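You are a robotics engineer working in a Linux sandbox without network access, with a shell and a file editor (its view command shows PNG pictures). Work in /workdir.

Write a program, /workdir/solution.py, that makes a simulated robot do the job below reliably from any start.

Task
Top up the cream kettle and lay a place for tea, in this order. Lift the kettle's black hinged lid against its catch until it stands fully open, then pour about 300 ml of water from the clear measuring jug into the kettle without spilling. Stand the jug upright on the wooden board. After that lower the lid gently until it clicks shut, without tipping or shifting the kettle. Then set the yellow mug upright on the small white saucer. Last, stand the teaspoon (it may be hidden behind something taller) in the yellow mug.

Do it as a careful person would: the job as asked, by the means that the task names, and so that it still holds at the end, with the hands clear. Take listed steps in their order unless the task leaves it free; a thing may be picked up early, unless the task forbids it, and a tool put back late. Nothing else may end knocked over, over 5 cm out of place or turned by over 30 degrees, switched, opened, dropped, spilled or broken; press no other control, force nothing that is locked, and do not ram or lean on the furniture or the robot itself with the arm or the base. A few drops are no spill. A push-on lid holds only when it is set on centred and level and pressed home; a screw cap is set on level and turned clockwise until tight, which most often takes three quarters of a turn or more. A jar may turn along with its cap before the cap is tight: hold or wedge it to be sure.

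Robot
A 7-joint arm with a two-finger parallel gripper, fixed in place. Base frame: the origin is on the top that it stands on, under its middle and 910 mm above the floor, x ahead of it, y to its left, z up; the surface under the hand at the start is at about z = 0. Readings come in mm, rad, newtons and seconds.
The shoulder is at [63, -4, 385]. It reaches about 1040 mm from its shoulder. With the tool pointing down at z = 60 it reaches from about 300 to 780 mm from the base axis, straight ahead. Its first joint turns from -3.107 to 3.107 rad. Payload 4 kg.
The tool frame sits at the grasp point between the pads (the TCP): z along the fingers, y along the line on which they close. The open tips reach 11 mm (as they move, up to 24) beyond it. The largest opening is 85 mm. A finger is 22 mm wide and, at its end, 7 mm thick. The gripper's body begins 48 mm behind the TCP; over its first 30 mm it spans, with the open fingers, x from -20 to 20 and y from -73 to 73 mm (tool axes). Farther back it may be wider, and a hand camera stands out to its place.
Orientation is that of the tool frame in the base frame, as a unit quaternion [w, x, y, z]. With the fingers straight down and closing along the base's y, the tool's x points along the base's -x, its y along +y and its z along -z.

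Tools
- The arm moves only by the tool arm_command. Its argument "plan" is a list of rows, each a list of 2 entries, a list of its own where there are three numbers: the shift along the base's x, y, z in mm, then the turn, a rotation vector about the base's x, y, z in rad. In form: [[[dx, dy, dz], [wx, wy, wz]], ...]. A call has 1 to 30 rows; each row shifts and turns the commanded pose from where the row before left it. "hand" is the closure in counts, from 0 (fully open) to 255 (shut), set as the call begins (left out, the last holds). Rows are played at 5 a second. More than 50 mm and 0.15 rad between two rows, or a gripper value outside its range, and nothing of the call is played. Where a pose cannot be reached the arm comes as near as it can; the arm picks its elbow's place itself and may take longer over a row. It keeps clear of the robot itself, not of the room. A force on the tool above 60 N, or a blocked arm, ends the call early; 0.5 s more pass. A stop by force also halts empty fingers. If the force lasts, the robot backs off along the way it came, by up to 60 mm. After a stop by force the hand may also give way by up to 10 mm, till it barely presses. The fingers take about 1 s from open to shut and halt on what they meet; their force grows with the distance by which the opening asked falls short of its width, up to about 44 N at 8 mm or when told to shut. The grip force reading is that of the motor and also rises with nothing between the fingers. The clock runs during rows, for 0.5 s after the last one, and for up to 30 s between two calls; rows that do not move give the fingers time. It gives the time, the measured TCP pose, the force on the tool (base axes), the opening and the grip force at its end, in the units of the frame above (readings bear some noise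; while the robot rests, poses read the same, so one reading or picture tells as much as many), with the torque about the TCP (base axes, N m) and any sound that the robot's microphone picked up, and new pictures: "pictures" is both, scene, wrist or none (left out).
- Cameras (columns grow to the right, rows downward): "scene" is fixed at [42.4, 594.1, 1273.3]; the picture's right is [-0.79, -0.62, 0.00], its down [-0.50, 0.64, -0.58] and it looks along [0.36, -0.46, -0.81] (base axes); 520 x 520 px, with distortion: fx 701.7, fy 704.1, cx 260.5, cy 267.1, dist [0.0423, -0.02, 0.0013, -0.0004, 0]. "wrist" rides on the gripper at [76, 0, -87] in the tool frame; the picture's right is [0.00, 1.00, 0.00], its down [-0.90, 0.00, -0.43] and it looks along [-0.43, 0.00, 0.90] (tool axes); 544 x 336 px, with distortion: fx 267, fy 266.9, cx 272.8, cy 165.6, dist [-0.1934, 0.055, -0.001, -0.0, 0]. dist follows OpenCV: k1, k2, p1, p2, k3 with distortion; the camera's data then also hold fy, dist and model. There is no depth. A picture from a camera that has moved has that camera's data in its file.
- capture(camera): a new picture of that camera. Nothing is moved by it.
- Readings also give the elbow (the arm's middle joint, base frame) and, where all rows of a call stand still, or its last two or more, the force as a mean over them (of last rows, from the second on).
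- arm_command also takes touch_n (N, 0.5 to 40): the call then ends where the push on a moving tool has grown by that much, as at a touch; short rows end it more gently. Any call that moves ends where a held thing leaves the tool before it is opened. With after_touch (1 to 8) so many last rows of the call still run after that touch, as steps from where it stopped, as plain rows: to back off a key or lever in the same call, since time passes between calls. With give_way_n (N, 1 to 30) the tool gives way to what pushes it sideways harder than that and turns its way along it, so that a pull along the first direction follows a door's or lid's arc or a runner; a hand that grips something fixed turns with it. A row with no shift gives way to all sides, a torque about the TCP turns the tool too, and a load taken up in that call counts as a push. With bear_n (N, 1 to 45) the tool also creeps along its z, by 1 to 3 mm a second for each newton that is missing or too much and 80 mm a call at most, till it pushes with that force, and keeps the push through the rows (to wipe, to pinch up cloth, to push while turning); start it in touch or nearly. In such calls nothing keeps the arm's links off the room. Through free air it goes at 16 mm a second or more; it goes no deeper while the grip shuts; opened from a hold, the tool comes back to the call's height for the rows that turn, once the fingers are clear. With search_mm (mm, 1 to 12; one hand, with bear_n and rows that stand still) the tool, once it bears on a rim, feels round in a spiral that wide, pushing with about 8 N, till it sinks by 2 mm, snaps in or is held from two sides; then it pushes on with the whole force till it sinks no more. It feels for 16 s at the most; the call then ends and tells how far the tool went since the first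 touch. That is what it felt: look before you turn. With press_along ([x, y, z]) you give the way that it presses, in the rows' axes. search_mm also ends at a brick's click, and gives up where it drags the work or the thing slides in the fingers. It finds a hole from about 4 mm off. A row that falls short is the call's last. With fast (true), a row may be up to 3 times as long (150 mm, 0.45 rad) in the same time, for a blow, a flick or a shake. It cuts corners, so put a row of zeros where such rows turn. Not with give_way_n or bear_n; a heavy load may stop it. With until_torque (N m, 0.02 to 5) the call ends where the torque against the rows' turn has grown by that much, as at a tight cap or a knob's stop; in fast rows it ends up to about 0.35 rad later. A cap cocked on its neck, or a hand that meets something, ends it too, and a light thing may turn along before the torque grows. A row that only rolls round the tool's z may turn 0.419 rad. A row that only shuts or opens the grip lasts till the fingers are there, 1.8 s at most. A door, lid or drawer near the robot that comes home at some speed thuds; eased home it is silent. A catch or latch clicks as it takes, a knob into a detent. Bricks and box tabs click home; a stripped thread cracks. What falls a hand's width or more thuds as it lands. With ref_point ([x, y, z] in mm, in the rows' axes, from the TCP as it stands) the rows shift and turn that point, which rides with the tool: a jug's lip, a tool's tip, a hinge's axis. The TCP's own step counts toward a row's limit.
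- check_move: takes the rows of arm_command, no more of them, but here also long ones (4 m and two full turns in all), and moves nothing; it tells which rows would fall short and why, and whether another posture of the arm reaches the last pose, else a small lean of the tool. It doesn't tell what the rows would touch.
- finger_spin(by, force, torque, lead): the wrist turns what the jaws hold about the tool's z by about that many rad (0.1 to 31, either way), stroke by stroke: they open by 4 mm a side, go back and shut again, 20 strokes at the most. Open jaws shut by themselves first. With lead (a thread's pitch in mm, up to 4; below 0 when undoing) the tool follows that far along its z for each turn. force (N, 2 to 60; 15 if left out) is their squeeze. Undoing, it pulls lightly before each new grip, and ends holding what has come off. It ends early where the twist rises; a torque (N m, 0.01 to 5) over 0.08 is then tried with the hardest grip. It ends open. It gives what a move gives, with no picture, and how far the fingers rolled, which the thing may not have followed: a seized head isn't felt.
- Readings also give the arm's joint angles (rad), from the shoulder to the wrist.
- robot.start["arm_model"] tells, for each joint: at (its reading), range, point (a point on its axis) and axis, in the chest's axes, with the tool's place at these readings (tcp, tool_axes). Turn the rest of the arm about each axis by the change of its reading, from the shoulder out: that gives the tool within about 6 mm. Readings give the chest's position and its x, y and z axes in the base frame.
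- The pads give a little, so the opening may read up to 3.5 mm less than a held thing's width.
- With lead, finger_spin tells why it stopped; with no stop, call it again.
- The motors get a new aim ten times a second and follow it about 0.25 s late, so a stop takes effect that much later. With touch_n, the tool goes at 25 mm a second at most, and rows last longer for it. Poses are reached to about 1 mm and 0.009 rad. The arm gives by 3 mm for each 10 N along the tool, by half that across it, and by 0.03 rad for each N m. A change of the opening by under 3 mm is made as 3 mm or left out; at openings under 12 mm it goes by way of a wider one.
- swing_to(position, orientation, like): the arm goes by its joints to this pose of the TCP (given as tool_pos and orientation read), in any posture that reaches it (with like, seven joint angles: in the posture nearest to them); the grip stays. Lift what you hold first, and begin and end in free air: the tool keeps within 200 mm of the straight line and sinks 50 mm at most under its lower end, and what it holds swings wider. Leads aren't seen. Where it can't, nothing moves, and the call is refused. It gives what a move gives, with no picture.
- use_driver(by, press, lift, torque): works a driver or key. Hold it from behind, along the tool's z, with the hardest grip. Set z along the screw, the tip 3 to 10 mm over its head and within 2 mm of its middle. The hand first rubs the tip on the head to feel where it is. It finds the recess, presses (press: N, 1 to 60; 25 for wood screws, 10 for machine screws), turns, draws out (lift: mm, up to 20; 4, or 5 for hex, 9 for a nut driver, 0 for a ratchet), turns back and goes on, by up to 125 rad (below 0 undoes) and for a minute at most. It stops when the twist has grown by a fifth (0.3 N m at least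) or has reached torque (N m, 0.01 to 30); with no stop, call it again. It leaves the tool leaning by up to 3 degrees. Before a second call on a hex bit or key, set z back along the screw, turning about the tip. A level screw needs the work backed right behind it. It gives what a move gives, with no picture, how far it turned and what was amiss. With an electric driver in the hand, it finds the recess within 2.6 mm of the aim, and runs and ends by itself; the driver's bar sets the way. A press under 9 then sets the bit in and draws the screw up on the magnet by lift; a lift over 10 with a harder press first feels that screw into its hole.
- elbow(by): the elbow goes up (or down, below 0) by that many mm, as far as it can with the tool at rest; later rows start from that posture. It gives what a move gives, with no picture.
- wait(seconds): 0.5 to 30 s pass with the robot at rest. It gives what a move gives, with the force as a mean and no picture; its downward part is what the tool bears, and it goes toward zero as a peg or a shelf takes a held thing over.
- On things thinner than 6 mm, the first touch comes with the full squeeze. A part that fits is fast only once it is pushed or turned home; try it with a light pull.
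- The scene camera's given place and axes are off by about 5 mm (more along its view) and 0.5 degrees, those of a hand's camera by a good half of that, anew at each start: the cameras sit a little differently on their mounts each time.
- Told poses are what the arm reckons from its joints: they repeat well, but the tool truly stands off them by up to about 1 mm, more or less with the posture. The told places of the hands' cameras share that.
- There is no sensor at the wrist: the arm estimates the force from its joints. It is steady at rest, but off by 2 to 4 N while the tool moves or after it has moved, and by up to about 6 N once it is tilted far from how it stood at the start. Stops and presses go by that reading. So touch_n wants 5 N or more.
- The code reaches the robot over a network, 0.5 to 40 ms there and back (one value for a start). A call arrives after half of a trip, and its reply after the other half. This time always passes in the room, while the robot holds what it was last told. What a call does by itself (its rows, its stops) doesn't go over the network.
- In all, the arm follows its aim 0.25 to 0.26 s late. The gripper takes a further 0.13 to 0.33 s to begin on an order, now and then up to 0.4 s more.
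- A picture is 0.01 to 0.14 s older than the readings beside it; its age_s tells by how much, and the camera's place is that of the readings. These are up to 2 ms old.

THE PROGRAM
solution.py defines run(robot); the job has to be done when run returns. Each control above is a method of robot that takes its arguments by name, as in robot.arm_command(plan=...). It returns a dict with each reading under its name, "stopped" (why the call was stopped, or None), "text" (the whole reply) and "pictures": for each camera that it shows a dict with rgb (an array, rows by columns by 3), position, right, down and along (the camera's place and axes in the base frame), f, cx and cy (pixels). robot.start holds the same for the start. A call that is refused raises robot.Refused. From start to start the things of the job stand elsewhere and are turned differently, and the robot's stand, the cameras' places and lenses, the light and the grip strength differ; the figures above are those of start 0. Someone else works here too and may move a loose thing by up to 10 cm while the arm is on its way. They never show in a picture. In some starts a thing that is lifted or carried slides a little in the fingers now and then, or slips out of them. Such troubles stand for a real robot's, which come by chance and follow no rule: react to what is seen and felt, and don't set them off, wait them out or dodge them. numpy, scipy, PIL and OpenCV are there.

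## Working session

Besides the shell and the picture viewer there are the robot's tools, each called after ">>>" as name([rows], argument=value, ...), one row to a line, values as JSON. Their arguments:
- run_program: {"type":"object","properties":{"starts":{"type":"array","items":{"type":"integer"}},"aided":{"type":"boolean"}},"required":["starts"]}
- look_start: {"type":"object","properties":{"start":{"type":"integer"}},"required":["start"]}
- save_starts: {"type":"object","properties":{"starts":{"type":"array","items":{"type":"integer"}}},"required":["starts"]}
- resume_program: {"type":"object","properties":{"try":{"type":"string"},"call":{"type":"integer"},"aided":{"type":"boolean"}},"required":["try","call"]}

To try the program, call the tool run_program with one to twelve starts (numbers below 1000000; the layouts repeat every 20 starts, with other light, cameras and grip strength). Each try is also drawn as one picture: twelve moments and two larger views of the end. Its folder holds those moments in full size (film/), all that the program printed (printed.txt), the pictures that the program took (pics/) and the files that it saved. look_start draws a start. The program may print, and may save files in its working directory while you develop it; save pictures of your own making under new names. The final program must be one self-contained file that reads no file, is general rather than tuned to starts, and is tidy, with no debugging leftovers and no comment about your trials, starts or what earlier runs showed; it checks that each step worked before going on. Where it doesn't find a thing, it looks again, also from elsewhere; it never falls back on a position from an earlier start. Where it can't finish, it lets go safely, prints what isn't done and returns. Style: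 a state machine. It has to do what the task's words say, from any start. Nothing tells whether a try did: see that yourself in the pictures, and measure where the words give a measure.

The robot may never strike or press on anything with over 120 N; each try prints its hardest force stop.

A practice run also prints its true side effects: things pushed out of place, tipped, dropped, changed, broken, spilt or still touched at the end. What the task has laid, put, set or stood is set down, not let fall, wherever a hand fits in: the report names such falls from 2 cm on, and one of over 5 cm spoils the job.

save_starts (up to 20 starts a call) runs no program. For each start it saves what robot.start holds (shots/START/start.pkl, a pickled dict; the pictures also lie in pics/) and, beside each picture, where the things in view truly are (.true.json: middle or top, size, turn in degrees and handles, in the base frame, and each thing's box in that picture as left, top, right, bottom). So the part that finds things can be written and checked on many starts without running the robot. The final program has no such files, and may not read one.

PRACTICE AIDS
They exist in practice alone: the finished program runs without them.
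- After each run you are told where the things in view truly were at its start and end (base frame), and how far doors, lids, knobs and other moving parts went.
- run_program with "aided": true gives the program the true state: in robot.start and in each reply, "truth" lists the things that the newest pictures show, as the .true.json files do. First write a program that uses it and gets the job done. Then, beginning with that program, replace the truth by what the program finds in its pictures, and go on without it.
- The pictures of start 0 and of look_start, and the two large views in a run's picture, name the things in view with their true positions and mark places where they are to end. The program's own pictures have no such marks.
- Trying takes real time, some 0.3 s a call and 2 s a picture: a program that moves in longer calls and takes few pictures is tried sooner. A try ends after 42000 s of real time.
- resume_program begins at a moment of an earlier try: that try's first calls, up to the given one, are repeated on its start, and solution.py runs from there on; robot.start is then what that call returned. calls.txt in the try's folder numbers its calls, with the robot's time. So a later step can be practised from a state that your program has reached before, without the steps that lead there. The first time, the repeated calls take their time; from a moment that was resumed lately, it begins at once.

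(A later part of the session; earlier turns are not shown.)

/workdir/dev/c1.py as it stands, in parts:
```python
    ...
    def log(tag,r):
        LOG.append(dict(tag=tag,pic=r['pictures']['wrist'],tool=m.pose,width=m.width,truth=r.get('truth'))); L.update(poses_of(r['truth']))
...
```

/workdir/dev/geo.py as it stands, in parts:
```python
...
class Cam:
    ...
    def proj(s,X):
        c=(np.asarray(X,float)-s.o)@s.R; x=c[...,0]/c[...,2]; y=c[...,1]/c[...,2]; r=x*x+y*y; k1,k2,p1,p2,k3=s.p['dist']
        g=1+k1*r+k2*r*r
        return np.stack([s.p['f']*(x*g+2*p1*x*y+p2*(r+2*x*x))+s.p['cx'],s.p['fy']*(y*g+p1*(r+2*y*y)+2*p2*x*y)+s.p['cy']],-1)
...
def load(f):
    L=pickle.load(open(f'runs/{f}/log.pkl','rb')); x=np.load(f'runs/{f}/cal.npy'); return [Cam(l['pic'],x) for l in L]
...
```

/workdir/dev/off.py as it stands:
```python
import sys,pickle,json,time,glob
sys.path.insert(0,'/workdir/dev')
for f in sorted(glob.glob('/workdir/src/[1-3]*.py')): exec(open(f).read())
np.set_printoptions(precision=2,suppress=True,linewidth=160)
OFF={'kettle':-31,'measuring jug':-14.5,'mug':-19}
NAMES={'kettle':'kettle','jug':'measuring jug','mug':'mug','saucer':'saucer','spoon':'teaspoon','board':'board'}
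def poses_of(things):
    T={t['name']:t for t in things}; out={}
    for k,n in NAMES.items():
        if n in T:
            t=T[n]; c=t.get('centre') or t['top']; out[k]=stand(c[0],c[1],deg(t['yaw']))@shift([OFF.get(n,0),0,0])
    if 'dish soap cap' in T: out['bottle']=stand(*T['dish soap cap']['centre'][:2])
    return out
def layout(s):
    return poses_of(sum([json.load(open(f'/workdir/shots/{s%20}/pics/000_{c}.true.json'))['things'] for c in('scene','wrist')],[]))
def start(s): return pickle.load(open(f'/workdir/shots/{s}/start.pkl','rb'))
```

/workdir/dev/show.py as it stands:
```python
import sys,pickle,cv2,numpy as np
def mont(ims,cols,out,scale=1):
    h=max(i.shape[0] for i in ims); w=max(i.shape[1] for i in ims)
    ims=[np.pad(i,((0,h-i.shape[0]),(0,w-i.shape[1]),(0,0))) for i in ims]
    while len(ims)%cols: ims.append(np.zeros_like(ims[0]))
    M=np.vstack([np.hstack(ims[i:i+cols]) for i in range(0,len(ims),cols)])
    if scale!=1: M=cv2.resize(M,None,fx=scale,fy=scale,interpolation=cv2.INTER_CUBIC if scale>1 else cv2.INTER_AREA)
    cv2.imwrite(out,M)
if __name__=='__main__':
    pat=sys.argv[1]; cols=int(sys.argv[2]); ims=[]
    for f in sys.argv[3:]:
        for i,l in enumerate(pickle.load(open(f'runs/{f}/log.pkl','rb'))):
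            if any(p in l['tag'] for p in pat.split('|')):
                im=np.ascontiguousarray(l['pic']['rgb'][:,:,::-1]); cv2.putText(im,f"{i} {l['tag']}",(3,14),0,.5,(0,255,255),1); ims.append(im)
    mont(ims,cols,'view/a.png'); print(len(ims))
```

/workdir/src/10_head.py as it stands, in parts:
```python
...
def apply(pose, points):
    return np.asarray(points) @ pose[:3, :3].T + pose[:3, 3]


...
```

>>> run_program(starts=[0,1,2,3,4,5,6,7,8,9], aided=true)

```text
start 0: the program ran to its end; ended at 50 s after 27 calls; force stops 0; side effects: none; picture: runs/008_start0/film.png
truly, at the start (base frame, mm): kettle lid middle [609.0, -27.0, 199.0], turned to -0.0 degrees (shut 0.0, open 82.0); measuring jug middle [374.0, 135.0, 73.0], turned 56.0 degrees; kettle middle [610.0, 1.0, 98.0], turned 90.0 degrees; board top [380.0, -130.0, 14.0], turned 0.0 degrees; mug middle [602.0, -219.0, 48.0], turned 145.0 degrees; saucer top [827.0, -240.0, 6.0], turned -84.0 degrees; teaspoon middle [579.0, 261.0, 7.0], turned -135.0 degrees; dish soap cap middle [193.0, -274.0, 183.0], turned -110.0 degrees
truly, at the end (base frame, mm): kettle lid middle [609.0, -27.0, 199.0], turned to -0.0 degrees (shut 0.0, open 82.0); measuring jug middle [374.0, 135.0, 73.0], turned 56.0 degrees; kettle middle [610.0, 1.0, 98.0], turned 90.0 degrees; board top [380.0, -130.0, 14.0], turned 0.0 degrees; mug middle [602.0, -219.0, 48.0], turned 145.0 degrees; saucer top [827.0, -240.0, 6.0], turned -84.0 degrees; teaspoon middle [579.0, 261.0, 7.0], turned -135.0 degrees; saucer middle [827.0, -240.0, 10.0], turned -84.0 degrees; cereal bowl middle [800.0, -410.0, 34.0], turned 0.0 degrees; kettle base middle [862.0, -30.0, 12.0], turned 0.0 degrees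; kettle switch middle [707.0, 25.0, 22.0], turned to -0.0 degrees (shut 0.0, open 14.0); ramekin middle [615.0, -480.0, 23.0], turned 0.0 degrees; dish rack middle [1150.0, -310.0, 63.0], turned 0.0 degrees; kettle base cord middle [906.0, 146.0, 6.0]
truly, parts that move: kettle lid turns from 0 (shut) to 82 (open) degrees: -0 at the start, -0 to -0 on the way, -0 at the end; tap temperature dial turns from 0 (shut) to 60 (open) degrees: 0 at the start, 0 to 0 on the way, 0 at the end; kettle switch turns from 0 (shut) to 14 (open) degrees: -0 at the start, -0 to -0 on the way, -0 at the end
   posture off [-0.16  0.3   0.43  1.47 -0.23  0.79  0.17] [-0.49  0.29 -0.01  1.47  0.    0.76  0.  ] 1.2535505949078551 None
   posture off [ 0.55  0.36 -0.43  1.41  0.25  0.8  -0.18] [ 0.83  0.32 -0.01  1.42  0.    0.78  0.  ] 0.5724810501278221 None
   posture off [ 0.26 -0.37  0.35  1.95  0.23  1.11 -0.27] [-0.33 -0.33 -0.01  1.94 -0.01  1.08  0.02] 0.6920953364040286 None
   posture off [-0.59  0.31  0.38  2.27 -0.84  0.79  2.27] [-0.91  0.31 -0.02  2.25 -0.72  0.7   2.13] 0.22658996662133266 None
board (60, 0, 1)
jug (60, 0, 1)
50.4

start 1: the program ran to its end; ended at 51 s after 27 calls; force stops 0; side effects: none; picture: runs/008_start1/film.png
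truly, at the start (base frame, mm): kettle lid middle [687.0, 100.0, 199.0], turned to -0.0 degrees (shut 0.0, open 82.0); measuring jug middle [368.0, 208.0, 73.0], turned 126.0 degrees; kettle middle [694.0, 73.0, 98.0], turned -75.0 degrees; board top [430.0, -80.0, 14.0], turned 0.0 degrees; mug middle [707.0, -194.0, 48.0], turned 83.0 degrees; saucer top [850.0, -180.0, 6.0], turned 0.0 degrees; teaspoon middle [669.0, 308.0, 7.0], turned -142.0 degrees; dish soap cap middle [243.0, -224.0, 183.0], turned -110.0 degrees
truly, at the end (base frame, mm): kettle lid middle [687.0, 100.0, 199.0], turned to -0.0 degrees (shut 0.0, open 82.0); measuring jug middle [368.0, 208.0, 73.0], turned 126.0 degrees; kettle middle [694.0, 73.0, 98.0], turned -75.0 degrees; board top [430.0, -80.0, 14.0], turned 0.0 degrees; mug middle [707.0, -194.0, 48.0], turned 83.0 degrees; saucer top [850.0, -180.0, 6.0], turned 0.0 degrees; teaspoon middle [669.0, 308.0, 7.0], turned -142.0 degrees; saucer middle [850.0, -180.0, 10.0], turned 0.0 degrees; cereal bowl middle [850.0, -360.0, 34.0], turned 0.0 degrees; kettle base middle [912.0, 20.0, 12.0], turned 0.0 degrees; kettle switch middle [607.0, 24.0, 22.0], turned to -0.0 degrees (shut 0.0, open 14.0); ramekin middle [665.0, -430.0, 23.0], turned 0.0 degrees; dish rack middle [1200.0, -260.0, 63.0], turned 0.0 degrees; kettle base cord middle [956.0, 196.0, 6.0]; wooden board middle [430.0, -80.0, 7.0], turned 0.0 degrees
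truly, parts that move: kettle lid turns from 0 (shut) to 82 (open) degrees: -0 at the start, -0 to -0 on the way, -0 at the end; kettle switch turns from 0 (shut) to 14 (open) degrees: -0 at the start, -0 to -0 on the way, -0 at the end; tap lever turns from 0 (shut) to 40 (open) degrees: 0 at the start, 0 to 0 on the way, 0 at the end; tap temperature dial turns from 0 (shut) to 60 (open) degrees: 0 at the start, 0 to 0 on the way, 0 at the end
   posture off [-1.15  0.49 -1.09  1.44  0.72  0.91 -0.51] [-0.48  0.29 -0.01  1.47  0.01  0.76 -0.  ] 0.782264024916565 None
   posture off [ 0.55  0.36 -0.43  1.41  0.26  0.8  -0.19] [ 0.83  0.32 -0.01  1.43  0.01  0.77 -0.  ] 0.18978351042547295 None
   posture off [ 0.27 -0.38  0.34  1.96  0.24  1.11 -0.29] [-0.32 -0.33 -0.01  1.95 -0.01  1.08  0.01] 0.077573160448792 None
board (-60, 0, 1)
   posture off [ 0.95  0.52 -0.57  2.17  1.03  1.18 -2.71] [ 1.38  0.45  0.    2.18  0.87  0.95 -2.52] 0.4358560959726578 None
jug (-60, 0, 1)
   posture off [-0.22  0.52 -0.52  1.53  0.43  0.73 -0.33] [ 0.1   0.47 -0.03  1.55  0.02  0.68 -0.02] 0.9406927465437037 None
51.2

start 2: the program ran to its end; ended at 46 s after 26 calls; force stops 0; side effects: none; picture: runs/008_start2/film.png
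truly, at the start (base frame, mm): kettle lid middle [714.0, 88.0, 199.0], turned to -0.0 degrees (shut 0.0, open 82.0); measuring jug middle [446.0, 183.0, 73.0], turned 179.0 degrees; kettle middle [713.0, 60.0, 98.0], turned -92.0 degrees; board top [476.0, -55.0, 14.0], turned 85.0 degrees; mug middle [724.0, -282.0, 48.0], turned -130.0 degrees; saucer top [900.0, -180.0, 6.0], turned 0.0 degrees; teaspoon middle [661.0, 239.0, 7.0], turned -17.0 degrees; mug yellow top [735.0, -268.0, 7.0], turned -130.0 degrees; dish soap cap middle [293.0, -224.0, 183.0], turned -110.0 degrees; tap spout middle [52.0, -312.0, 310.0], turned to 0.0 degrees (shut 0.0, open -55.0); dish soap bottle middle [293.0, -224.0, 95.0], turned -110.0 degrees
truly, at the end (base frame, mm): kettle lid middle [714.0, 88.0, 199.0], turned to -0.0 degrees (shut 0.0, open 82.0); measuring jug middle [446.0, 183.0, 73.0], turned 179.0 degrees; kettle middle [713.0, 60.0, 98.0], turned -92.0 degrees; board top [476.0, -55.0, 14.0], turned 85.0 degrees; mug middle [724.0, -282.0, 48.0], turned -130.0 degrees; saucer top [900.0, -180.0, 6.0], turned 0.0 degrees; teaspoon middle [661.0, 239.0, 7.0], turned -17.0 degrees; mug yellow top [735.0, -268.0, 7.0], turned -130.0 degrees; saucer middle [900.0, -180.0, 10.0], turned 0.0 degrees; cereal bowl middle [900.0, -360.0, 34.0], turned 0.0 degrees; kettle base middle [962.0, 20.0, 12.0], turned 0.0 degrees; ramekin middle [715.0, -430.0, 23.0], turned 0.0 degrees; dish rack middle [1250.0, -260.0, 63.0], turned 0.0 degrees; kettle base cord middle [1006.0, 196.0, 6.0]
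truly, parts that move: kettle lid turns from 0 (shut) to 82 (open) degrees: -0 at the start, -0 to -0 on the way, -0 at the end; tap spout turns from 0 (shut) to -55 (open) degrees: 0 at the start, 0 to 0 on the way, 0 at the end; tap lever turns from 0 (shut) to 40 (open) degrees: 0 at the start, 0 to 0 on the way, 0 at the end; kettle switch turns from 0 (shut) to 14 (open) degrees: -0 at the start, -0 to -0 on the way, -0 at the end; tap temperature dial turns from 0 (shut) to 60 (open) degrees: 0 at the start, 0 to 0 on the way, 0 at the end
   posture off [ 0.53  0.36 -0.46  1.41  0.27  0.8  -0.2 ] [ 0.83  0.32 -0.01  1.43  0.01  0.77 -0.  ] 0.9734576596871519 None
   posture off [ 0.28 -0.37  0.35  1.95  0.24  1.13 -0.29] [-0.32 -0.33 -0.01  1.95 -0.    1.08  0.01] 0.3430467751521356 None
board (-60, 0, 1)
   posture off [ 0.85  0.55 -0.37  2.03  1.03  1.11 -2.52] [ 1.12  0.51  0.    2.05  0.9   0.95 -2.4 ] 0.6547981447219292 None
jug (-60, 0, 1)
spoon (-30, 0, 1)
   posture off [-0.24  0.56 -0.53  1.47  0.45  0.76 -0.34] [ 0.07  0.51 -0.03  1.48  0.02  0.71 -0.01] 0.8662282045542874 None
46.1

start 3: the program ran to its end; ended at 50 s after 27 calls; force stops 0; side effects: none; picture: runs/008_start3/film.png
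truly, at the start (base frame, mm): kettle lid middle [630.0, -30.0, 199.0], turned to -0.0 degrees (shut 0.0, open 82.0); measuring jug middle [444.0, 75.0, 73.0], turned -97.0 degrees; kettle middle [630.0, -58.0, 98.0], turned -89.0 degrees; board top [380.0, -130.0, 14.0], turned 0.0 degrees; mug middle [639.0, -371.0, 48.0], turned -169.0 degrees; saucer top [800.0, -230.0, 6.0], turned 0.0 degrees; teaspoon middle [583.0, 218.0, 7.0], turned 12.0 degrees; mug yellow top [657.0, -368.0, 7.0], turned -169.0 degrees
truly, at the end (base frame, mm): kettle lid middle [630.0, -30.0, 199.0], turned to -0.0 degrees (shut 0.0, open 82.0); measuring jug middle [444.0, 75.0, 73.0], turned -97.0 degrees; kettle middle [630.0, -58.0, 98.0], turned -89.0 degrees; board top [380.0, -130.0, 14.0], turned 0.0 degrees; mug middle [639.0, -371.0, 48.0], turned -169.0 degrees; saucer top [800.0, -230.0, 6.0], turned 0.0 degrees; teaspoon middle [583.0, 218.0, 7.0], turned 12.0 degrees; mug yellow top [657.0, -368.0, 7.0], turned -169.0 degrees; saucer middle [800.0, -230.0, 10.0], turned 0.0 degrees; cereal bowl middle [800.0, -410.0, 34.0], turned 0.0 degrees; kettle base middle [862.0, -30.0, 12.0], turned 0.0 degrees; kettle switch middle [534.0, -85.0, 22.0], turned to -0.0 degrees (shut 0.0, open 14.0); ramekin middle [615.0, -480.0, 23.0], turned 0.0 degrees; dish rack middle [1150.0, -310.0, 63.0], turned 0.0 degrees; kettle base cord middle [906.0, 146.0, 6.0]; wooden board middle [380.0, -130.0, 7.0], turned 0.0 degrees
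truly, parts that move: kettle lid turns from 0 (shut) to 82 (open) degrees: -0 at the start, -0 to -0 on the way, -0 at the end; kettle switch turns from 0 (shut) to 14 (open) degrees: -0 at the start, -0 to -0 on the way, -0 at the end; tap lever turns from 0 (shut) to 40 (open) degrees: 0 at the start, 0 to 0 on the way, 0 at the end; tap temperature dial turns from 0 (shut) to 60 (open) degrees: 0 at the start, 0 to 0 on the way, 0 at the end
   posture off [-0.2   0.3   0.37  1.48 -0.19  0.77  0.15] [-0.48  0.29 -0.01  1.47  0.    0.76 -0.  ] 0.3417830040923469 None
   posture off [ 0.55  0.36 -0.42  1.41  0.26  0.79 -0.19] [ 0.83  0.32 -0.01  1.43  0.01  0.77 -0.  ] 0.8197028654796965 None
   posture off [ 0.27 -0.37  0.34  1.95  0.25  1.12 -0.29] [-0.32 -0.33 -0.01  1.95 -0.01  1.08  0.01] 1.376078257490819 None
board (-60, 0, 1)
   posture off [ 0.62  0.52 -0.45  2.13  1.02  1.14 -2.64] [ 0.96  0.47  0.    2.14  0.89  0.95 -2.48] 0.4289224324118102 None
jug (-60, 0, 1)
   posture off [-0.56  0.4  -0.62  1.75  0.42  0.65 -0.36] [-0.12  0.33 -0.02  1.77  0.01  0.6  -0.01] 0.5329406426117902 None
49.9

start 4: the program ran to its end; ended at 46 s after 25 calls; force stops 0; side effects: none; picture: runs/008_start4/film.png
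truly, at the start (base frame, mm): kettle lid middle [659.0, -27.0, 199.0], turned to -0.0 degrees (shut 0.0, open 82.0); measuring jug middle [445.0, 197.0, 73.0], turned 167.0 degrees; kettle middle [660.0, 1.0, 98.0], turned 90.0 degrees; board top [453.0, -122.0, 14.0], turned 103.0 degrees; mug middle [679.0, -228.0, 48.0], turned 77.0 degrees; saucer top [850.0, -230.0, 6.0], turned 0.0 degrees; teaspoon middle [676.0, 237.0, 7.0], turned 40.0 degrees; dish soap cap middle [243.0, -274.0, 183.0], turned -110.0 degrees; dish soap bottle middle [243.0, -274.0, 95.0], turned -110.0 degrees
truly, at the end (base frame, mm): kettle lid middle [659.0, -27.0, 199.0], turned to -0.0 degrees (shut 0.0, open 82.0); measuring jug middle [445.0, 197.0, 73.0], turned 167.0 degrees; kettle middle [660.0, 1.0, 98.0], turned 90.0 degrees; board top [453.0, -122.0, 14.0], turned 103.0 degrees; mug middle [679.0, -228.0, 48.0], turned 77.0 degrees; saucer top [850.0, -230.0, 6.0], turned 0.0 degrees; teaspoon middle [676.0, 237.0, 7.0], turned 40.0 degrees; saucer middle [850.0, -230.0, 10.0], turned 0.0 degrees; cereal bowl middle [850.0, -410.0, 34.0], turned 0.0 degrees; kettle base middle [912.0, -30.0, 12.0], turned 0.0 degrees; kettle switch middle [757.0, 25.0, 22.0], turned to -0.0 degrees (shut 0.0, open 14.0); ramekin middle [665.0, -480.0, 23.0], turned 0.0 degrees; dish rack middle [1200.0, -310.0, 63.0], turned 0.0 degrees; wooden board middle [453.0, -122.0, 7.0], turned 103.0 degrees; kettle base cord middle [956.0, 146.0, 6.0]
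truly, parts that move: kettle lid turns from 0 (shut) to 82 (open) degrees: -0 at the start, -0 to -0 on the way, -0 at the end; kettle switch turns from 0 (shut) to 14 (open) degrees: -0 at the start, -0 to -0 on the way, -0 at the end; tap lever turns from 0 (shut) to 40 (open) degrees: 0 at the start, 0 to 0 on the way, 0 at the end; tap temperature dial turns from 0 (shut) to 60 (open) degrees: 0 at the start, 0 to 0 on the way, 0 at the end
   posture off [-0.16  0.32 -0.49  1.47  0.26  0.78 -0.19] [ 0.18  0.28 -0.01  1.48  0.    0.76  0.  ] 0.6544245125424527 None
   posture off [ 0.06 -0.35  0.23  1.95  0.15  1.09 -0.17] [-0.33 -0.33 -0.01  1.94 -0.01  1.08  0.02] 0.9582237677588171 None
board (-60, 0, 1)
jug (-60, 0, 1)
   posture off [-0.02  0.81 -0.65  1.63  1.    0.55 -0.79] [ 0.29  0.71 -0.12  1.64  0.23  0.35 -0.19] 1.3594978438401921 None
46.1

start 5: the program ran to its end; ended at 61 s after 29 calls; force stops 0; side effects: none; picture: runs/008_start5/film.png
truly, at the start (base frame, mm): kettle lid middle [709.0, 23.0, 199.0], turned to -0.0 degrees (shut 0.0, open 82.0); measuring jug middle [380.0, 128.0, 73.0], turned -28.0 degrees; kettle middle [710.0, 51.0, 98.0], turned 90.0 degrees; board top [480.0, -80.0, 14.0], turned 0.0 degrees; mug middle [723.0, -203.0, 48.0], turned -119.0 degrees; saucer top [900.0, -180.0, 6.0], turned 0.0 degrees; teaspoon middle [671.0, 316.0, 7.0], turned -45.0 degrees; mug yellow top [732.0, -187.0, 7.0], turned -119.0 degrees
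truly, at the end (base frame, mm): kettle lid middle [709.0, 23.0, 199.0], turned to -0.0 degrees (shut 0.0, open 82.0); measuring jug middle [380.0, 128.0, 73.0], turned -28.0 degrees; kettle middle [710.0, 51.0, 98.0], turned 90.0 degrees; board top [480.0, -80.0, 14.0], turned 0.0 degrees; mug middle [723.0, -203.0, 48.0], turned -119.0 degrees; saucer top [900.0, -180.0, 6.0], turned 0.0 degrees; saucer middle [900.0, -180.0, 10.0], turned 0.0 degrees; cereal bowl middle [900.0, -360.0, 34.0], turned 0.0 degrees; kettle base middle [962.0, 20.0, 12.0], turned 0.0 degrees; kettle switch middle [807.0, 75.0, 22.0], turned to -0.0 degrees (shut 0.0, open 14.0); ramekin middle [715.0, -430.0, 23.0], turned 0.0 degrees; dish rack middle [1250.0, -260.0, 63.0], turned 0.0 degrees; kettle base cord middle [1006.0, 196.0, 6.0]; wooden board middle [480.0, -80.0, 7.0], turned 0.0 degrees
truly, parts that move: kettle lid turns from 0 (shut) to 82 (open) degrees: -0 at the start, -0 to -0 on the way, -0 at the end; tap spout turns from 0 (shut) to -55 (open) degrees: 0 at the start, 0 to 0 on the way, 0 at the end; tap lever turns from 0 (shut) to 40 (open) degrees: 0 at the start, 0 to 0 on the way, 0 at the end; tap temperature dial turns from 0 (shut) to 60 (open) degrees: 0 at the start, 0 to 0 on the way, 0 at the end; kettle switch turns from 0 (shut) to 14 (open) degrees: -0 at the start, -0 to -0 on the way, -0 at the end
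   posture off [-0.19  0.3   0.39  1.47 -0.21  0.78  0.16] [-0.48  0.3  -0.01  1.46  0.    0.76 -0.  ] 1.6374184675136665 None
   posture off [ 0.56  0.36 -0.42  1.4   0.25  0.81 -0.18] [ 0.83  0.33 -0.01  1.42  0.01  0.78 -0.  ] 0.25640486704075804 None
   posture off [ 0.27 -0.37  0.34  1.95  0.25  1.11 -0.29] [-0.32 -0.33 -0.01  1.94 -0.01  1.08  0.01] 1.0129849089736847 None
   posture off [-0.53  0.31 -0.07  2.26 -0.87  0.39  1.59] [-0.93  0.37 -0.57  2.25 -0.4   0.27  1.12] 1.3311738592728546 None
board (30, 0, 1)
jug (-60, 0, 1)
   posture off [ 0.2   0.81 -0.47  1.52  0.73  0.5  -0.57] [ 0.41  0.76 -0.11  1.53  0.18  0.41 -0.15] 0.3891442989739754 None
61.0

start 6: the program ran to its end; ended at 52 s after 27 calls; force stops 0; side effects: none; picture: runs/008_start6/film.png
truly, at the start (base frame, mm): kettle lid middle [690.0, 81.0, 199.0], turned to -0.0 degrees (shut 0.0, open 82.0); measuring jug middle [368.0, 196.0, 73.0], turned -135.0 degrees; kettle middle [684.0, 109.0, 98.0], turned 102.0 degrees; board top [363.0, -65.0, 14.0], turned 7.0 degrees; mug middle [690.0, -166.0, 48.0], turned 76.0 degrees; saucer top [850.0, -180.0, 6.0], turned 0.0 degrees; teaspoon middle [656.0, 299.0, 7.0], turned -25.0 degrees; dish soap cap middle [243.0, -224.0, 183.0], turned -110.0 degrees; dish soap bottle middle [243.0, -224.0, 95.0], turned -110.0 degrees; tap spout middle [2.0, -312.0, 310.0], turned to 0.0 degrees (shut 0.0, open -55.0); lettuce scrap middle [405.0, -437.0, 3.0], turned -24.0 degrees; dish brush middle [418.0, -397.0, -22.0], turned 32.0 degrees
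truly, at the end (base frame, mm): kettle lid middle [690.0, 81.0, 199.0], turned to -0.0 degrees (shut 0.0, open 82.0); measuring jug middle [368.0, 196.0, 73.0], turned -135.0 degrees; kettle middle [684.0, 109.0, 98.0], turned 102.0 degrees; board top [363.0, -65.0, 14.0], turned 7.0 degrees; mug middle [690.0, -166.0, 48.0], turned 76.0 degrees; saucer top [850.0, -180.0, 6.0], turned 0.0 degrees; teaspoon middle [656.0, 299.0, 7.0], turned -25.0 degrees; saucer middle [850.0, -180.0, 10.0], turned 0.0 degrees; cereal bowl middle [850.0, -360.0, 34.0], turned 0.0 degrees; kettle base middle [912.0, 20.0, 12.0], turned 0.0 degrees; ramekin middle [665.0, -430.0, 23.0], turned 0.0 degrees; kettle switch middle [774.0, 153.0, 22.0], turned to -0.0 degrees (shut 0.0, open 14.0); dish rack middle [1200.0, -260.0, 63.0], turned 0.0 degrees; kettle base cord middle [956.0, 196.0, 6.0]
truly, parts that move: kettle lid turns from 0 (shut) to 82 (open) degrees: -0 at the start, -0 to -0 on the way, -0 at the end; tap spout turns from 0 (shut) to -55 (open) degrees: 0 at the start, 0 to 0 on the way, 0 at the end; tap lever turns from 0 (shut) to 40 (open) degrees: 0 at the start, 0 to 0 on the way, 0 at the end; tap temperature dial turns from 0 (shut) to 60 (open) degrees: 0 at the start, 0 to 0 on the way, 0 at the end; kettle switch turns from 0 (shut) to 14 (open) degrees: -0 at the start, -0 to -0 on the way, -0 at the end
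   posture off [-0.09  0.31 -0.38  1.47  0.2   0.78 -0.15] [ 0.17  0.28 -0.01  1.49  0.    0.76  0.  ] 0.12483027025545763 None
   posture off [ 0.07 -0.35  0.24  1.94  0.15  1.1  -0.17] [-0.33 -0.33 -0.01  1.95 -0.01  1.08  0.02] 1.0942515722257788 None
   posture off [-0.46  0.26  0.38  2.35 -0.81  0.78  2.31] [-0.79  0.26 -0.02  2.34 -0.72  0.7   2.21] 1.0411360322699625 None
board (60, 0, 1)
jug (60, 0, 1)
   posture off [ 0.61  0.72  0.24  1.63 -0.43  0.39  0.36] [ 0.38  0.72 -0.12  1.62  0.22  0.36 -0.18] 1.1806025469024282 None
51.9

start 7: the program ran to its end; ended at 50 s after 26 calls; force stops 0; side effects: none; picture: runs/008_start7/film.png
truly, at the start (base frame, mm): kettle lid middle [609.0, 23.0, 199.0], turned to -0.0 degrees (shut 0.0, open 82.0); measuring jug middle [335.0, 167.0, 73.0], turned 58.0 degrees; kettle middle [610.0, 51.0, 98.0], turned 90.0 degrees; board top [380.0, -80.0, 14.0], turned 0.0 degrees; mug middle [630.0, -245.0, 48.0], turned 96.0 degrees; saucer top [800.0, -180.0, 6.0], turned 0.0 degrees; teaspoon middle [696.0, 253.0, 7.0], turned 124.0 degrees; dish soap cap middle [193.0, -224.0, 183.0], turned -110.0 degrees
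truly, at the end (base frame, mm): kettle lid middle [609.0, 23.0, 199.0], turned to -0.0 degrees (shut 0.0, open 82.0); measuring jug middle [335.0, 167.0, 73.0], turned 58.0 degrees; kettle middle [610.0, 51.0, 98.0], turned 90.0 degrees; board top [380.0, -80.0, 14.0], turned 0.0 degrees; mug middle [630.0, -245.0, 48.0], turned 96.0 degrees; saucer top [800.0, -180.0, 6.0], turned 0.0 degrees; teaspoon middle [696.0, 253.0, 7.0], turned 124.0 degrees; saucer middle [800.0, -180.0, 10.0], turned 0.0 degrees; cereal bowl middle [800.0, -360.0, 34.0], turned 0.0 degrees; kettle base middle [862.0, 20.0, 12.0], turned 0.0 degrees; kettle switch middle [707.0, 75.0, 22.0], turned to -0.0 degrees (shut 0.0, open 14.0); ramekin middle [615.0, -430.0, 23.0], turned 0.0 degrees; dish rack middle [1150.0, -260.0, 63.0], turned 0.0 degrees; kettle base cord middle [906.0, 196.0, 6.0]; wooden board middle [380.0, -80.0, 7.0], turned 0.0 degrees
truly, parts that move: kettle lid turns from 0 (shut) to 82 (open) degrees: -0 at the start, -0 to -0 on the way, -0 at the end; kettle switch turns from 0 (shut) to 14 (open) degrees: -0 at the start, -0 to -0 on the way, -0 at the end; tap temperature dial turns from 0 (shut) to 60 (open) degrees: 0 at the start, 0 to 0 on the way, 0 at the end
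   posture off [ 0.17 -0.36  0.28  1.95  0.2   1.1  -0.24] [-0.32 -0.33 -0.01  1.95 -0.01  1.08  0.01] 1.7221228046463206 None
   posture off [-0.03  0.32 -0.38  2.29  0.86  0.79 -2.32] [ 0.27  0.29  0.    2.29  0.73  0.7  -2.17] 1.177484498933319 None
board (-60, 0, 1)
   posture off [ 1.19  0.43 -0.35  2.28  0.9   1.08 -2.74] [ 1.46  0.39  0.    2.29  0.82  0.96 -2.62] 0.8327123330752512 None
jug (-60, 0, 1)
   posture off [-0.3   0.33 -0.51  1.82  0.34  0.61 -0.3 ] [ 0.07  0.29 -0.02  1.83  0.01  0.58 -0.01] 1.27616097234461 None
50.1

start 8: the program ran to its end; ended at 55 s after 29 calls; force stops 0; side effects: none; picture: runs/008_start8/film.png
truly, at the start (base frame, mm): kettle lid middle [724.0, 42.0, 199.0], turned to -0.0 degrees (shut 0.0, open 82.0); measuring jug middle [440.0, 190.0, 73.0], turned 106.0 degrees; kettle middle [722.0, 14.0, 98.0], turned -94.0 degrees; board top [506.0, -62.0, 14.0], turned 97.0 degrees; mug middle [724.0, -273.0, 48.0], turned -144.0 degrees; saucer top [900.0, -168.0, 6.0], turned -93.0 degrees; teaspoon middle [669.0, 260.0, 7.0], turned 10.0 degrees; tap spout middle [52.0, -312.0, 310.0], turned to 0.0 degrees (shut 0.0, open -55.0); dish soap cap middle [293.0, -224.0, 183.0], turned -110.0 degrees; tap lever middle [109.0, -215.0, 154.0], turned to 0.0 degrees (shut 0.0, open 40.0); dish soap bottle middle [293.0, -224.0, 95.0], turned -110.0 degrees; tap temperature dial middle [109.0, -215.0, 94.0], turned to 0.0 degrees (shut 0.0, open 60.0)
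truly, at the end (base frame, mm): kettle lid middle [724.0, 42.0, 199.0], turned to -0.0 degrees (shut 0.0, open 82.0); measuring jug middle [440.0, 190.0, 73.0], turned 106.0 degrees; kettle middle [722.0, 14.0, 98.0], turned -94.0 degrees; board top [506.0, -62.0, 14.0], turned 97.0 degrees; mug middle [724.0, -273.0, 48.0], turned -144.0 degrees; saucer top [900.0, -168.0, 6.0], turned -93.0 degrees; teaspoon middle [669.0, 260.0, 7.0], turned 10.0 degrees; saucer middle [900.0, -168.0, 10.0], turned -93.0 degrees; cereal bowl middle [900.0, -360.0, 34.0], turned 0.0 degrees; kettle base middle [962.0, 20.0, 12.0], turned 0.0 degrees; kettle switch middle [623.0, -3.0, 22.0], turned to -0.0 degrees (shut 0.0, open 14.0); ramekin middle [715.0, -430.0, 23.0], turned 0.0 degrees; dish rack middle [1250.0, -260.0, 63.0], turned 0.0 degrees; wooden board middle [506.0, -62.0, 7.0], turned 97.0 degrees; kettle base cord middle [1006.0, 196.0, 6.0]
truly, parts that move: kettle lid turns from 0 (shut) to 82 (open) degrees: -0 at the start, -0 to -0 on the way, -0 at the end; tap spout turns from 0 (shut) to -55 (open) degrees: 0 at the start, 0 to 0 on the way, 0 at the end; tap lever turns from 0 (shut) to 40 (open) degrees: 0 at the start, 0 to 0 on the way, 0 at the end; tap temperature dial turns from 0 (shut) to 60 (open) degrees: 0 at the start, 0 to 0 on the way, 0 at the end; kettle switch turns from 0 (shut) to 14 (open) degrees: -0 at the start, -0 to -0 on the way, -0 at the end
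   posture off [-0.73  0.32 -0.37  1.45  0.21  0.78 -0.16] [-0.48  0.29 -0.01  1.47  0.01  0.76 -0.  ] 0.8059361867282355 None
   posture off [ 0.54  0.36 -0.43  1.41  0.25  0.79 -0.18] [ 0.83  0.32 -0.01  1.43  0.01  0.77 -0.  ] 0.7905290900843319 None
   posture off [ 0.27 -0.37  0.34  1.95  0.24  1.12 -0.29] [-0.32 -0.33 -0.01  1.95 -0.01  1.08  0.01] 0.8995740438348582 None
   posture off [-0.5   0.34 -0.12  2.2  -0.82  0.38  1.51] [-0.8   0.39 -0.51  2.19 -0.39  0.29  1.1 ] 0.8818943649335688 None
board (30, 0, 1)
   posture off [ 1.45  0.52  0.41  2.07  0.72  0.81 -2.23] [ 1.15  0.5   0.    2.06  0.9   0.95 -2.42] 0.6054260489744205 None
jug (-60, 0, 1)
   posture off [-0.31  0.59 -0.56  1.45  0.48  0.78 -0.35] [ 0.    0.52 -0.03  1.46  0.02  0.72 -0.01] 0.4170967705505511 None
54.9

start 9: the program ran to its end; ended at 63 s after 28 calls; force stops 0; side effects: none; picture: runs/008_start9/film.png
truly, at the start (base frame, mm): kettle lid middle [659.0, 23.0, 199.0], turned to -0.0 degrees (shut 0.0, open 82.0); measuring jug middle [404.0, 154.0, 73.0], turned -151.0 degrees; kettle middle [660.0, 51.0, 98.0], turned 90.0 degrees; board top [420.0, -64.0, 14.0], turned 179.0 degrees; mug middle [672.0, -148.0, 48.0], turned 123.0 degrees; saucer top [842.0, -187.0, 6.0], turned 98.0 degrees; teaspoon middle [753.0, 296.0, 7.0], turned 141.0 degrees; dish soap cap middle [243.0, -224.0, 183.0], turned -110.0 degrees
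truly, at the end (base frame, mm): kettle lid middle [659.0, 23.0, 199.0], turned to -0.0 degrees (shut 0.0, open 82.0); measuring jug middle [404.0, 154.0, 73.0], turned -151.0 degrees; kettle middle [660.0, 51.0, 98.0], turned 90.0 degrees; board top [420.0, -64.0, 14.0], turned 179.0 degrees; mug middle [672.0, -148.0, 48.0], turned 123.0 degrees; saucer top [842.0, -187.0, 6.0], turned 98.0 degrees; teaspoon middle [753.0, 296.0, 7.0], turned 141.0 degrees; saucer middle [842.0, -187.0, 10.0], turned 98.0 degrees; cereal bowl middle [850.0, -360.0, 34.0], turned 0.0 degrees; kettle base middle [912.0, 20.0, 12.0], turned 0.0 degrees; kettle switch middle [757.0, 75.0, 22.0], turned to -0.0 degrees (shut 0.0, open 14.0); ramekin middle [665.0, -430.0, 23.0], turned 0.0 degrees; dish rack middle [1200.0, -260.0, 63.0], turned 0.0 degrees; kettle base cord middle [956.0, 196.0, 6.0]
truly, parts that move: kettle lid turns from 0 (shut) to 82 (open) degrees: -0 at the start, -0 to -0 on the way, -0 at the end; tap lever turns from 0 (shut) to 40 (open) degrees: 0 at the start, 0 to 0 on the way, 0 at the end; tap temperature dial turns from 0 (shut) to 60 (open) degrees: 0 at the start, 0 to 0 on the way, 0 at the end; kettle switch turns from 0 (shut) to 14 (open) degrees: -0 at the start, -0 to -0 on the way, -0 at the end
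   posture off [ 0.49  0.37 -0.52  1.42  0.32  0.8  -0.23] [ 0.83  0.32 -0.01  1.43  0.01  0.77 -0.  ] 0.6977460878892869 None
   posture off [ 0.27 -0.38  0.33  1.95  0.25  1.12 -0.3 ] [-0.32 -0.33 -0.01  1.95 -0.    1.08  0.01] 1.3430949055898427 None
board (-60, 0, 1)
   posture off [-1.19  1.05 -1.44  2.14  0.55  0.7   1.02] [-0.38  0.45 -0.03  2.17 -0.87  0.94  2.5 ] 0.6911611091932581 None
jug (60, 0, 1)
   posture off [ 0.58  0.89  0.36  1.28 -0.51  0.6   0.35] [ 0.36  0.88 -0.07  1.26  0.11  0.56 -0.07] 0.9904274695397223 None
mug (30, 0, 1)
63.3
```

```bash
cd /workdir && python3 dev/show.py 'start|survey' 3 008_start5 008_start9
```

```text
12
```

View /workdir/view/a.png

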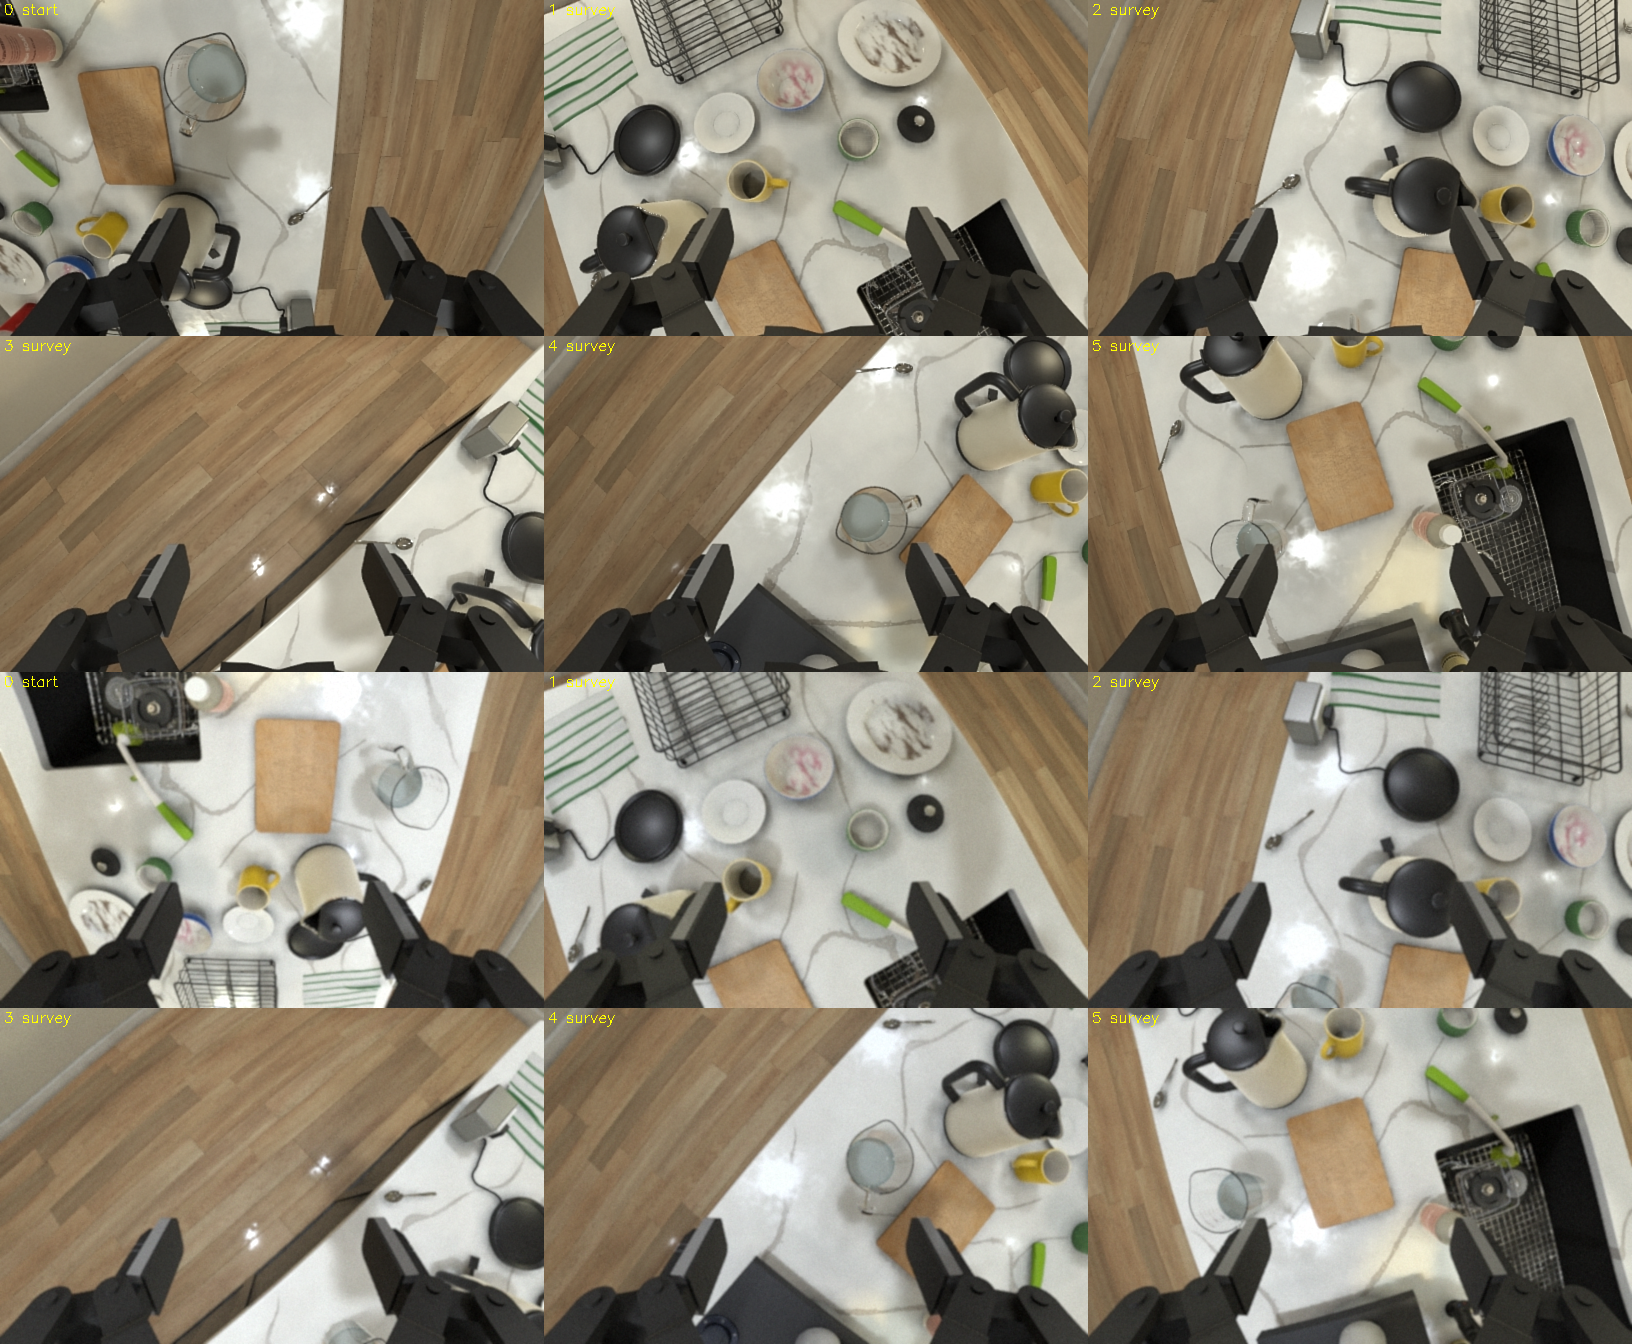

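```bash
cd /workdir && cat > dev/t.py <<'E'
import sys; sys.path.insert(0,'dev')
from show import *
ims=[]
for n in('kettle','jug','mug','saucer','spoon'):
    for s in (0,1,3,5,7,9):
        l=[l for l in pickle.load(open(f'runs/008_start{s}/log.pkl','rb')) if l['tag']==n][0]
        im=np.ascontiguousarray(l['pic']['rgb'][:,:,::-1]); h=110 if n in('kettle','saucer','jug') else 85
        ims.append(cv2.resize(im[166-h:166+h,272-h:272+h],(270,270),interpolation=cv2.INTER_CUBIC))
mont(ims,6,'view/a.png')
E
python3 dev/t.py
```

```text
(no output)
```

View /workdir/view/a.png

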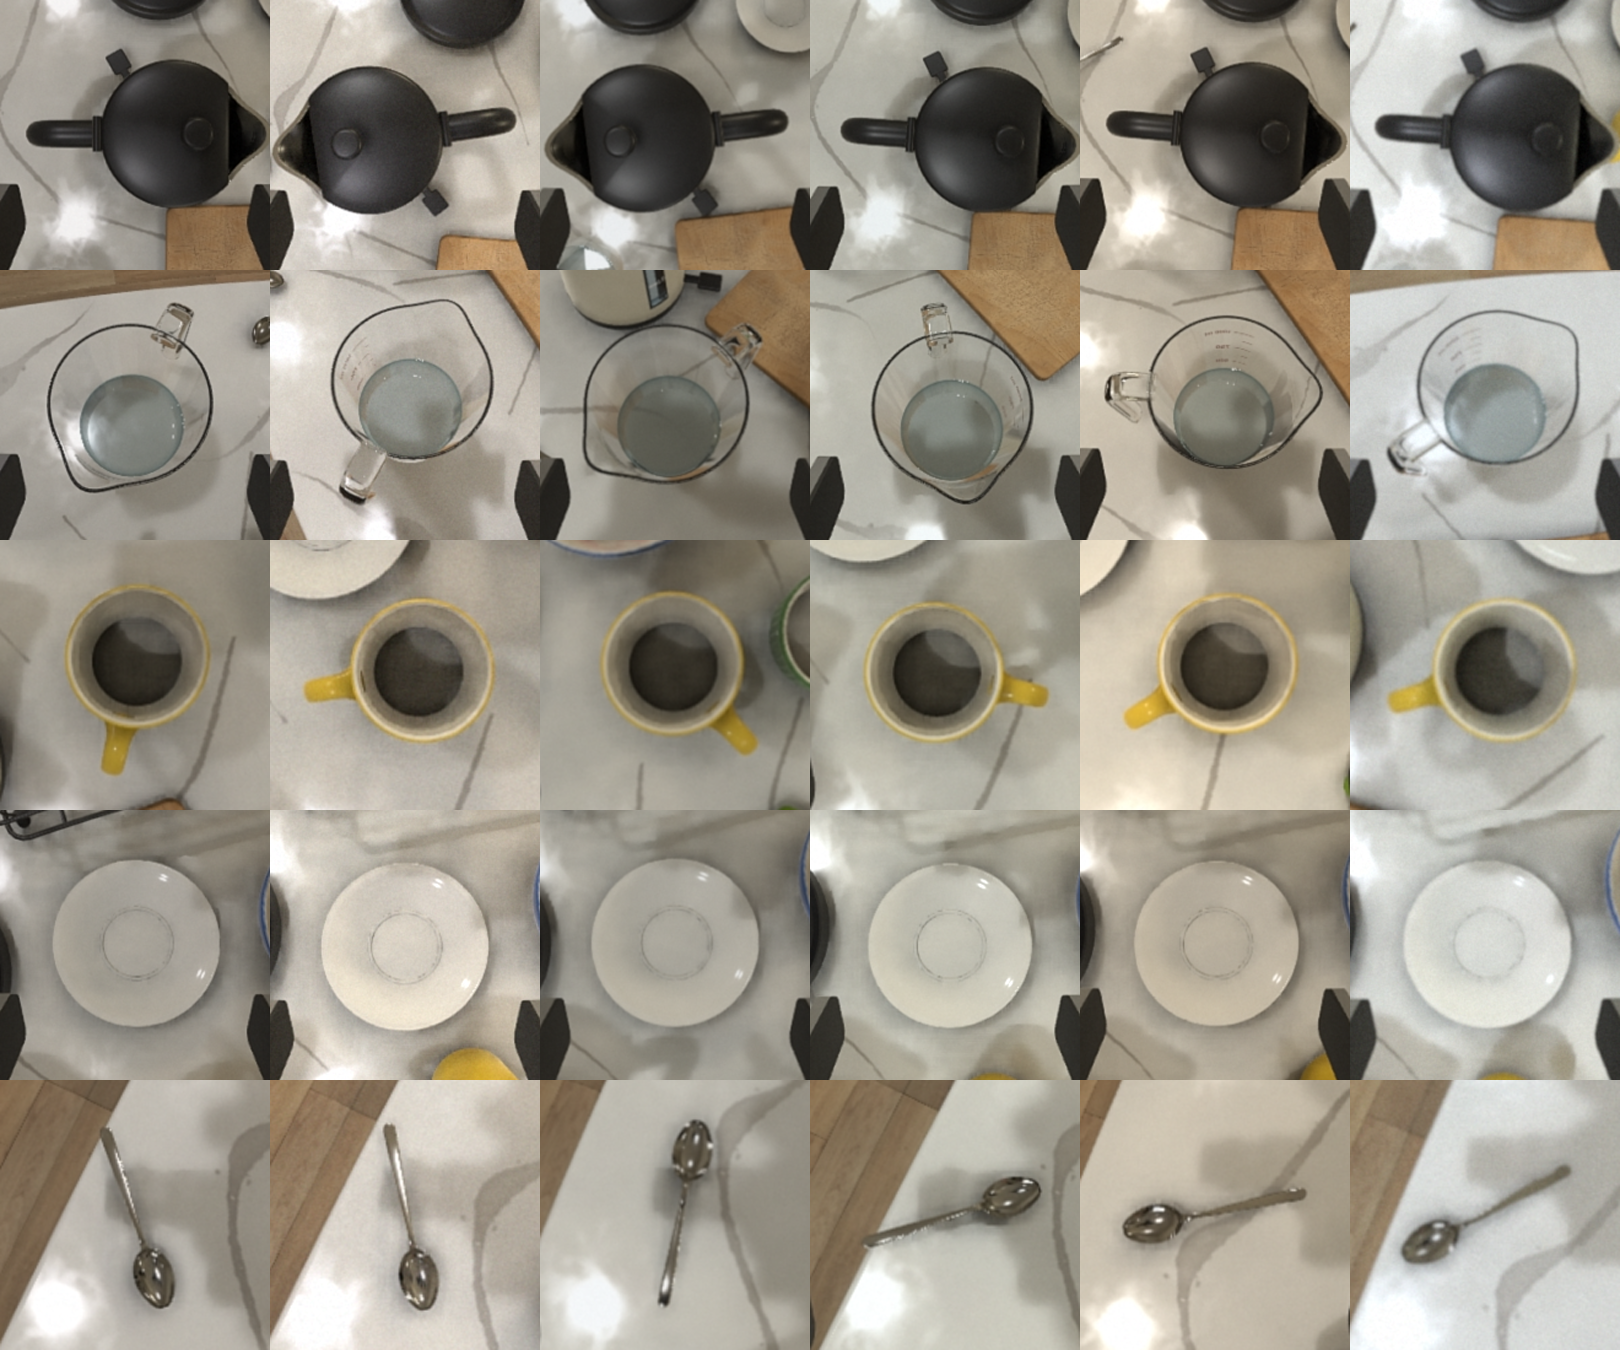

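```bash
cd /workdir && cat > dev/t.py <<'E'
exec(open('/workdir/dev/off.py').read())
from geo import Cam,mont
ims=[]
for s in(0,4):
    L=pickle.load(open(f'runs/008_start{s}/log.pkl','rb')); x=np.load(f'runs/003_start{s}/cal.npy')
    mean=np.mean([np.log(l['pic']['rgb']+12.) for l in L],0); im=np.clip((np.exp(mean)-12)*1.7,0,255).astype(np.uint8)[:,:,::-1]
    l=L[1]; cam=Cam(l['pic'],x); k=5
    big=cv2.resize(im,None,fx=k,fy=k,interpolation=cv2.INTER_CUBIC)
    for sg in(-1,1):
        for p in itertools.product((-11,11),(42.5*sg,49.5*sg),(11,-26.5)):
            u=(cam.proj(apply(l['tool'],p))+.5)*k-.5; cv2.circle(big,tuple(u.round().astype(int)),3,(0,0,255),-1)
    ims.append(np.hstack([big[195*k:,50*k:205*k],big[195*k:,340*k:495*k]]))
    print(np.linalg.inv(l['tool'])@np.r_[np.c_[np.array([l['pic'][a] for a in('right','down','along')]).T,l['pic']['position']],[[0,0,0,1]]])
mont(ims,1,'view/a.png')
E
python3 dev/t.py
```

```text
[[  0.001  -0.903  -0.429  76.39 ]
 [  1.      0.      0.      0.307]
 [ -0.     -0.429   0.903 -86.1  ]
 [  0.      0.      0.      1.   ]]
[[ -0.     -0.904  -0.429  76.681]
 [  1.     -0.001   0.001  -0.504]
 [ -0.001  -0.429   0.904 -86.296]
 [  0.      0.      0.      1.   ]]
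```

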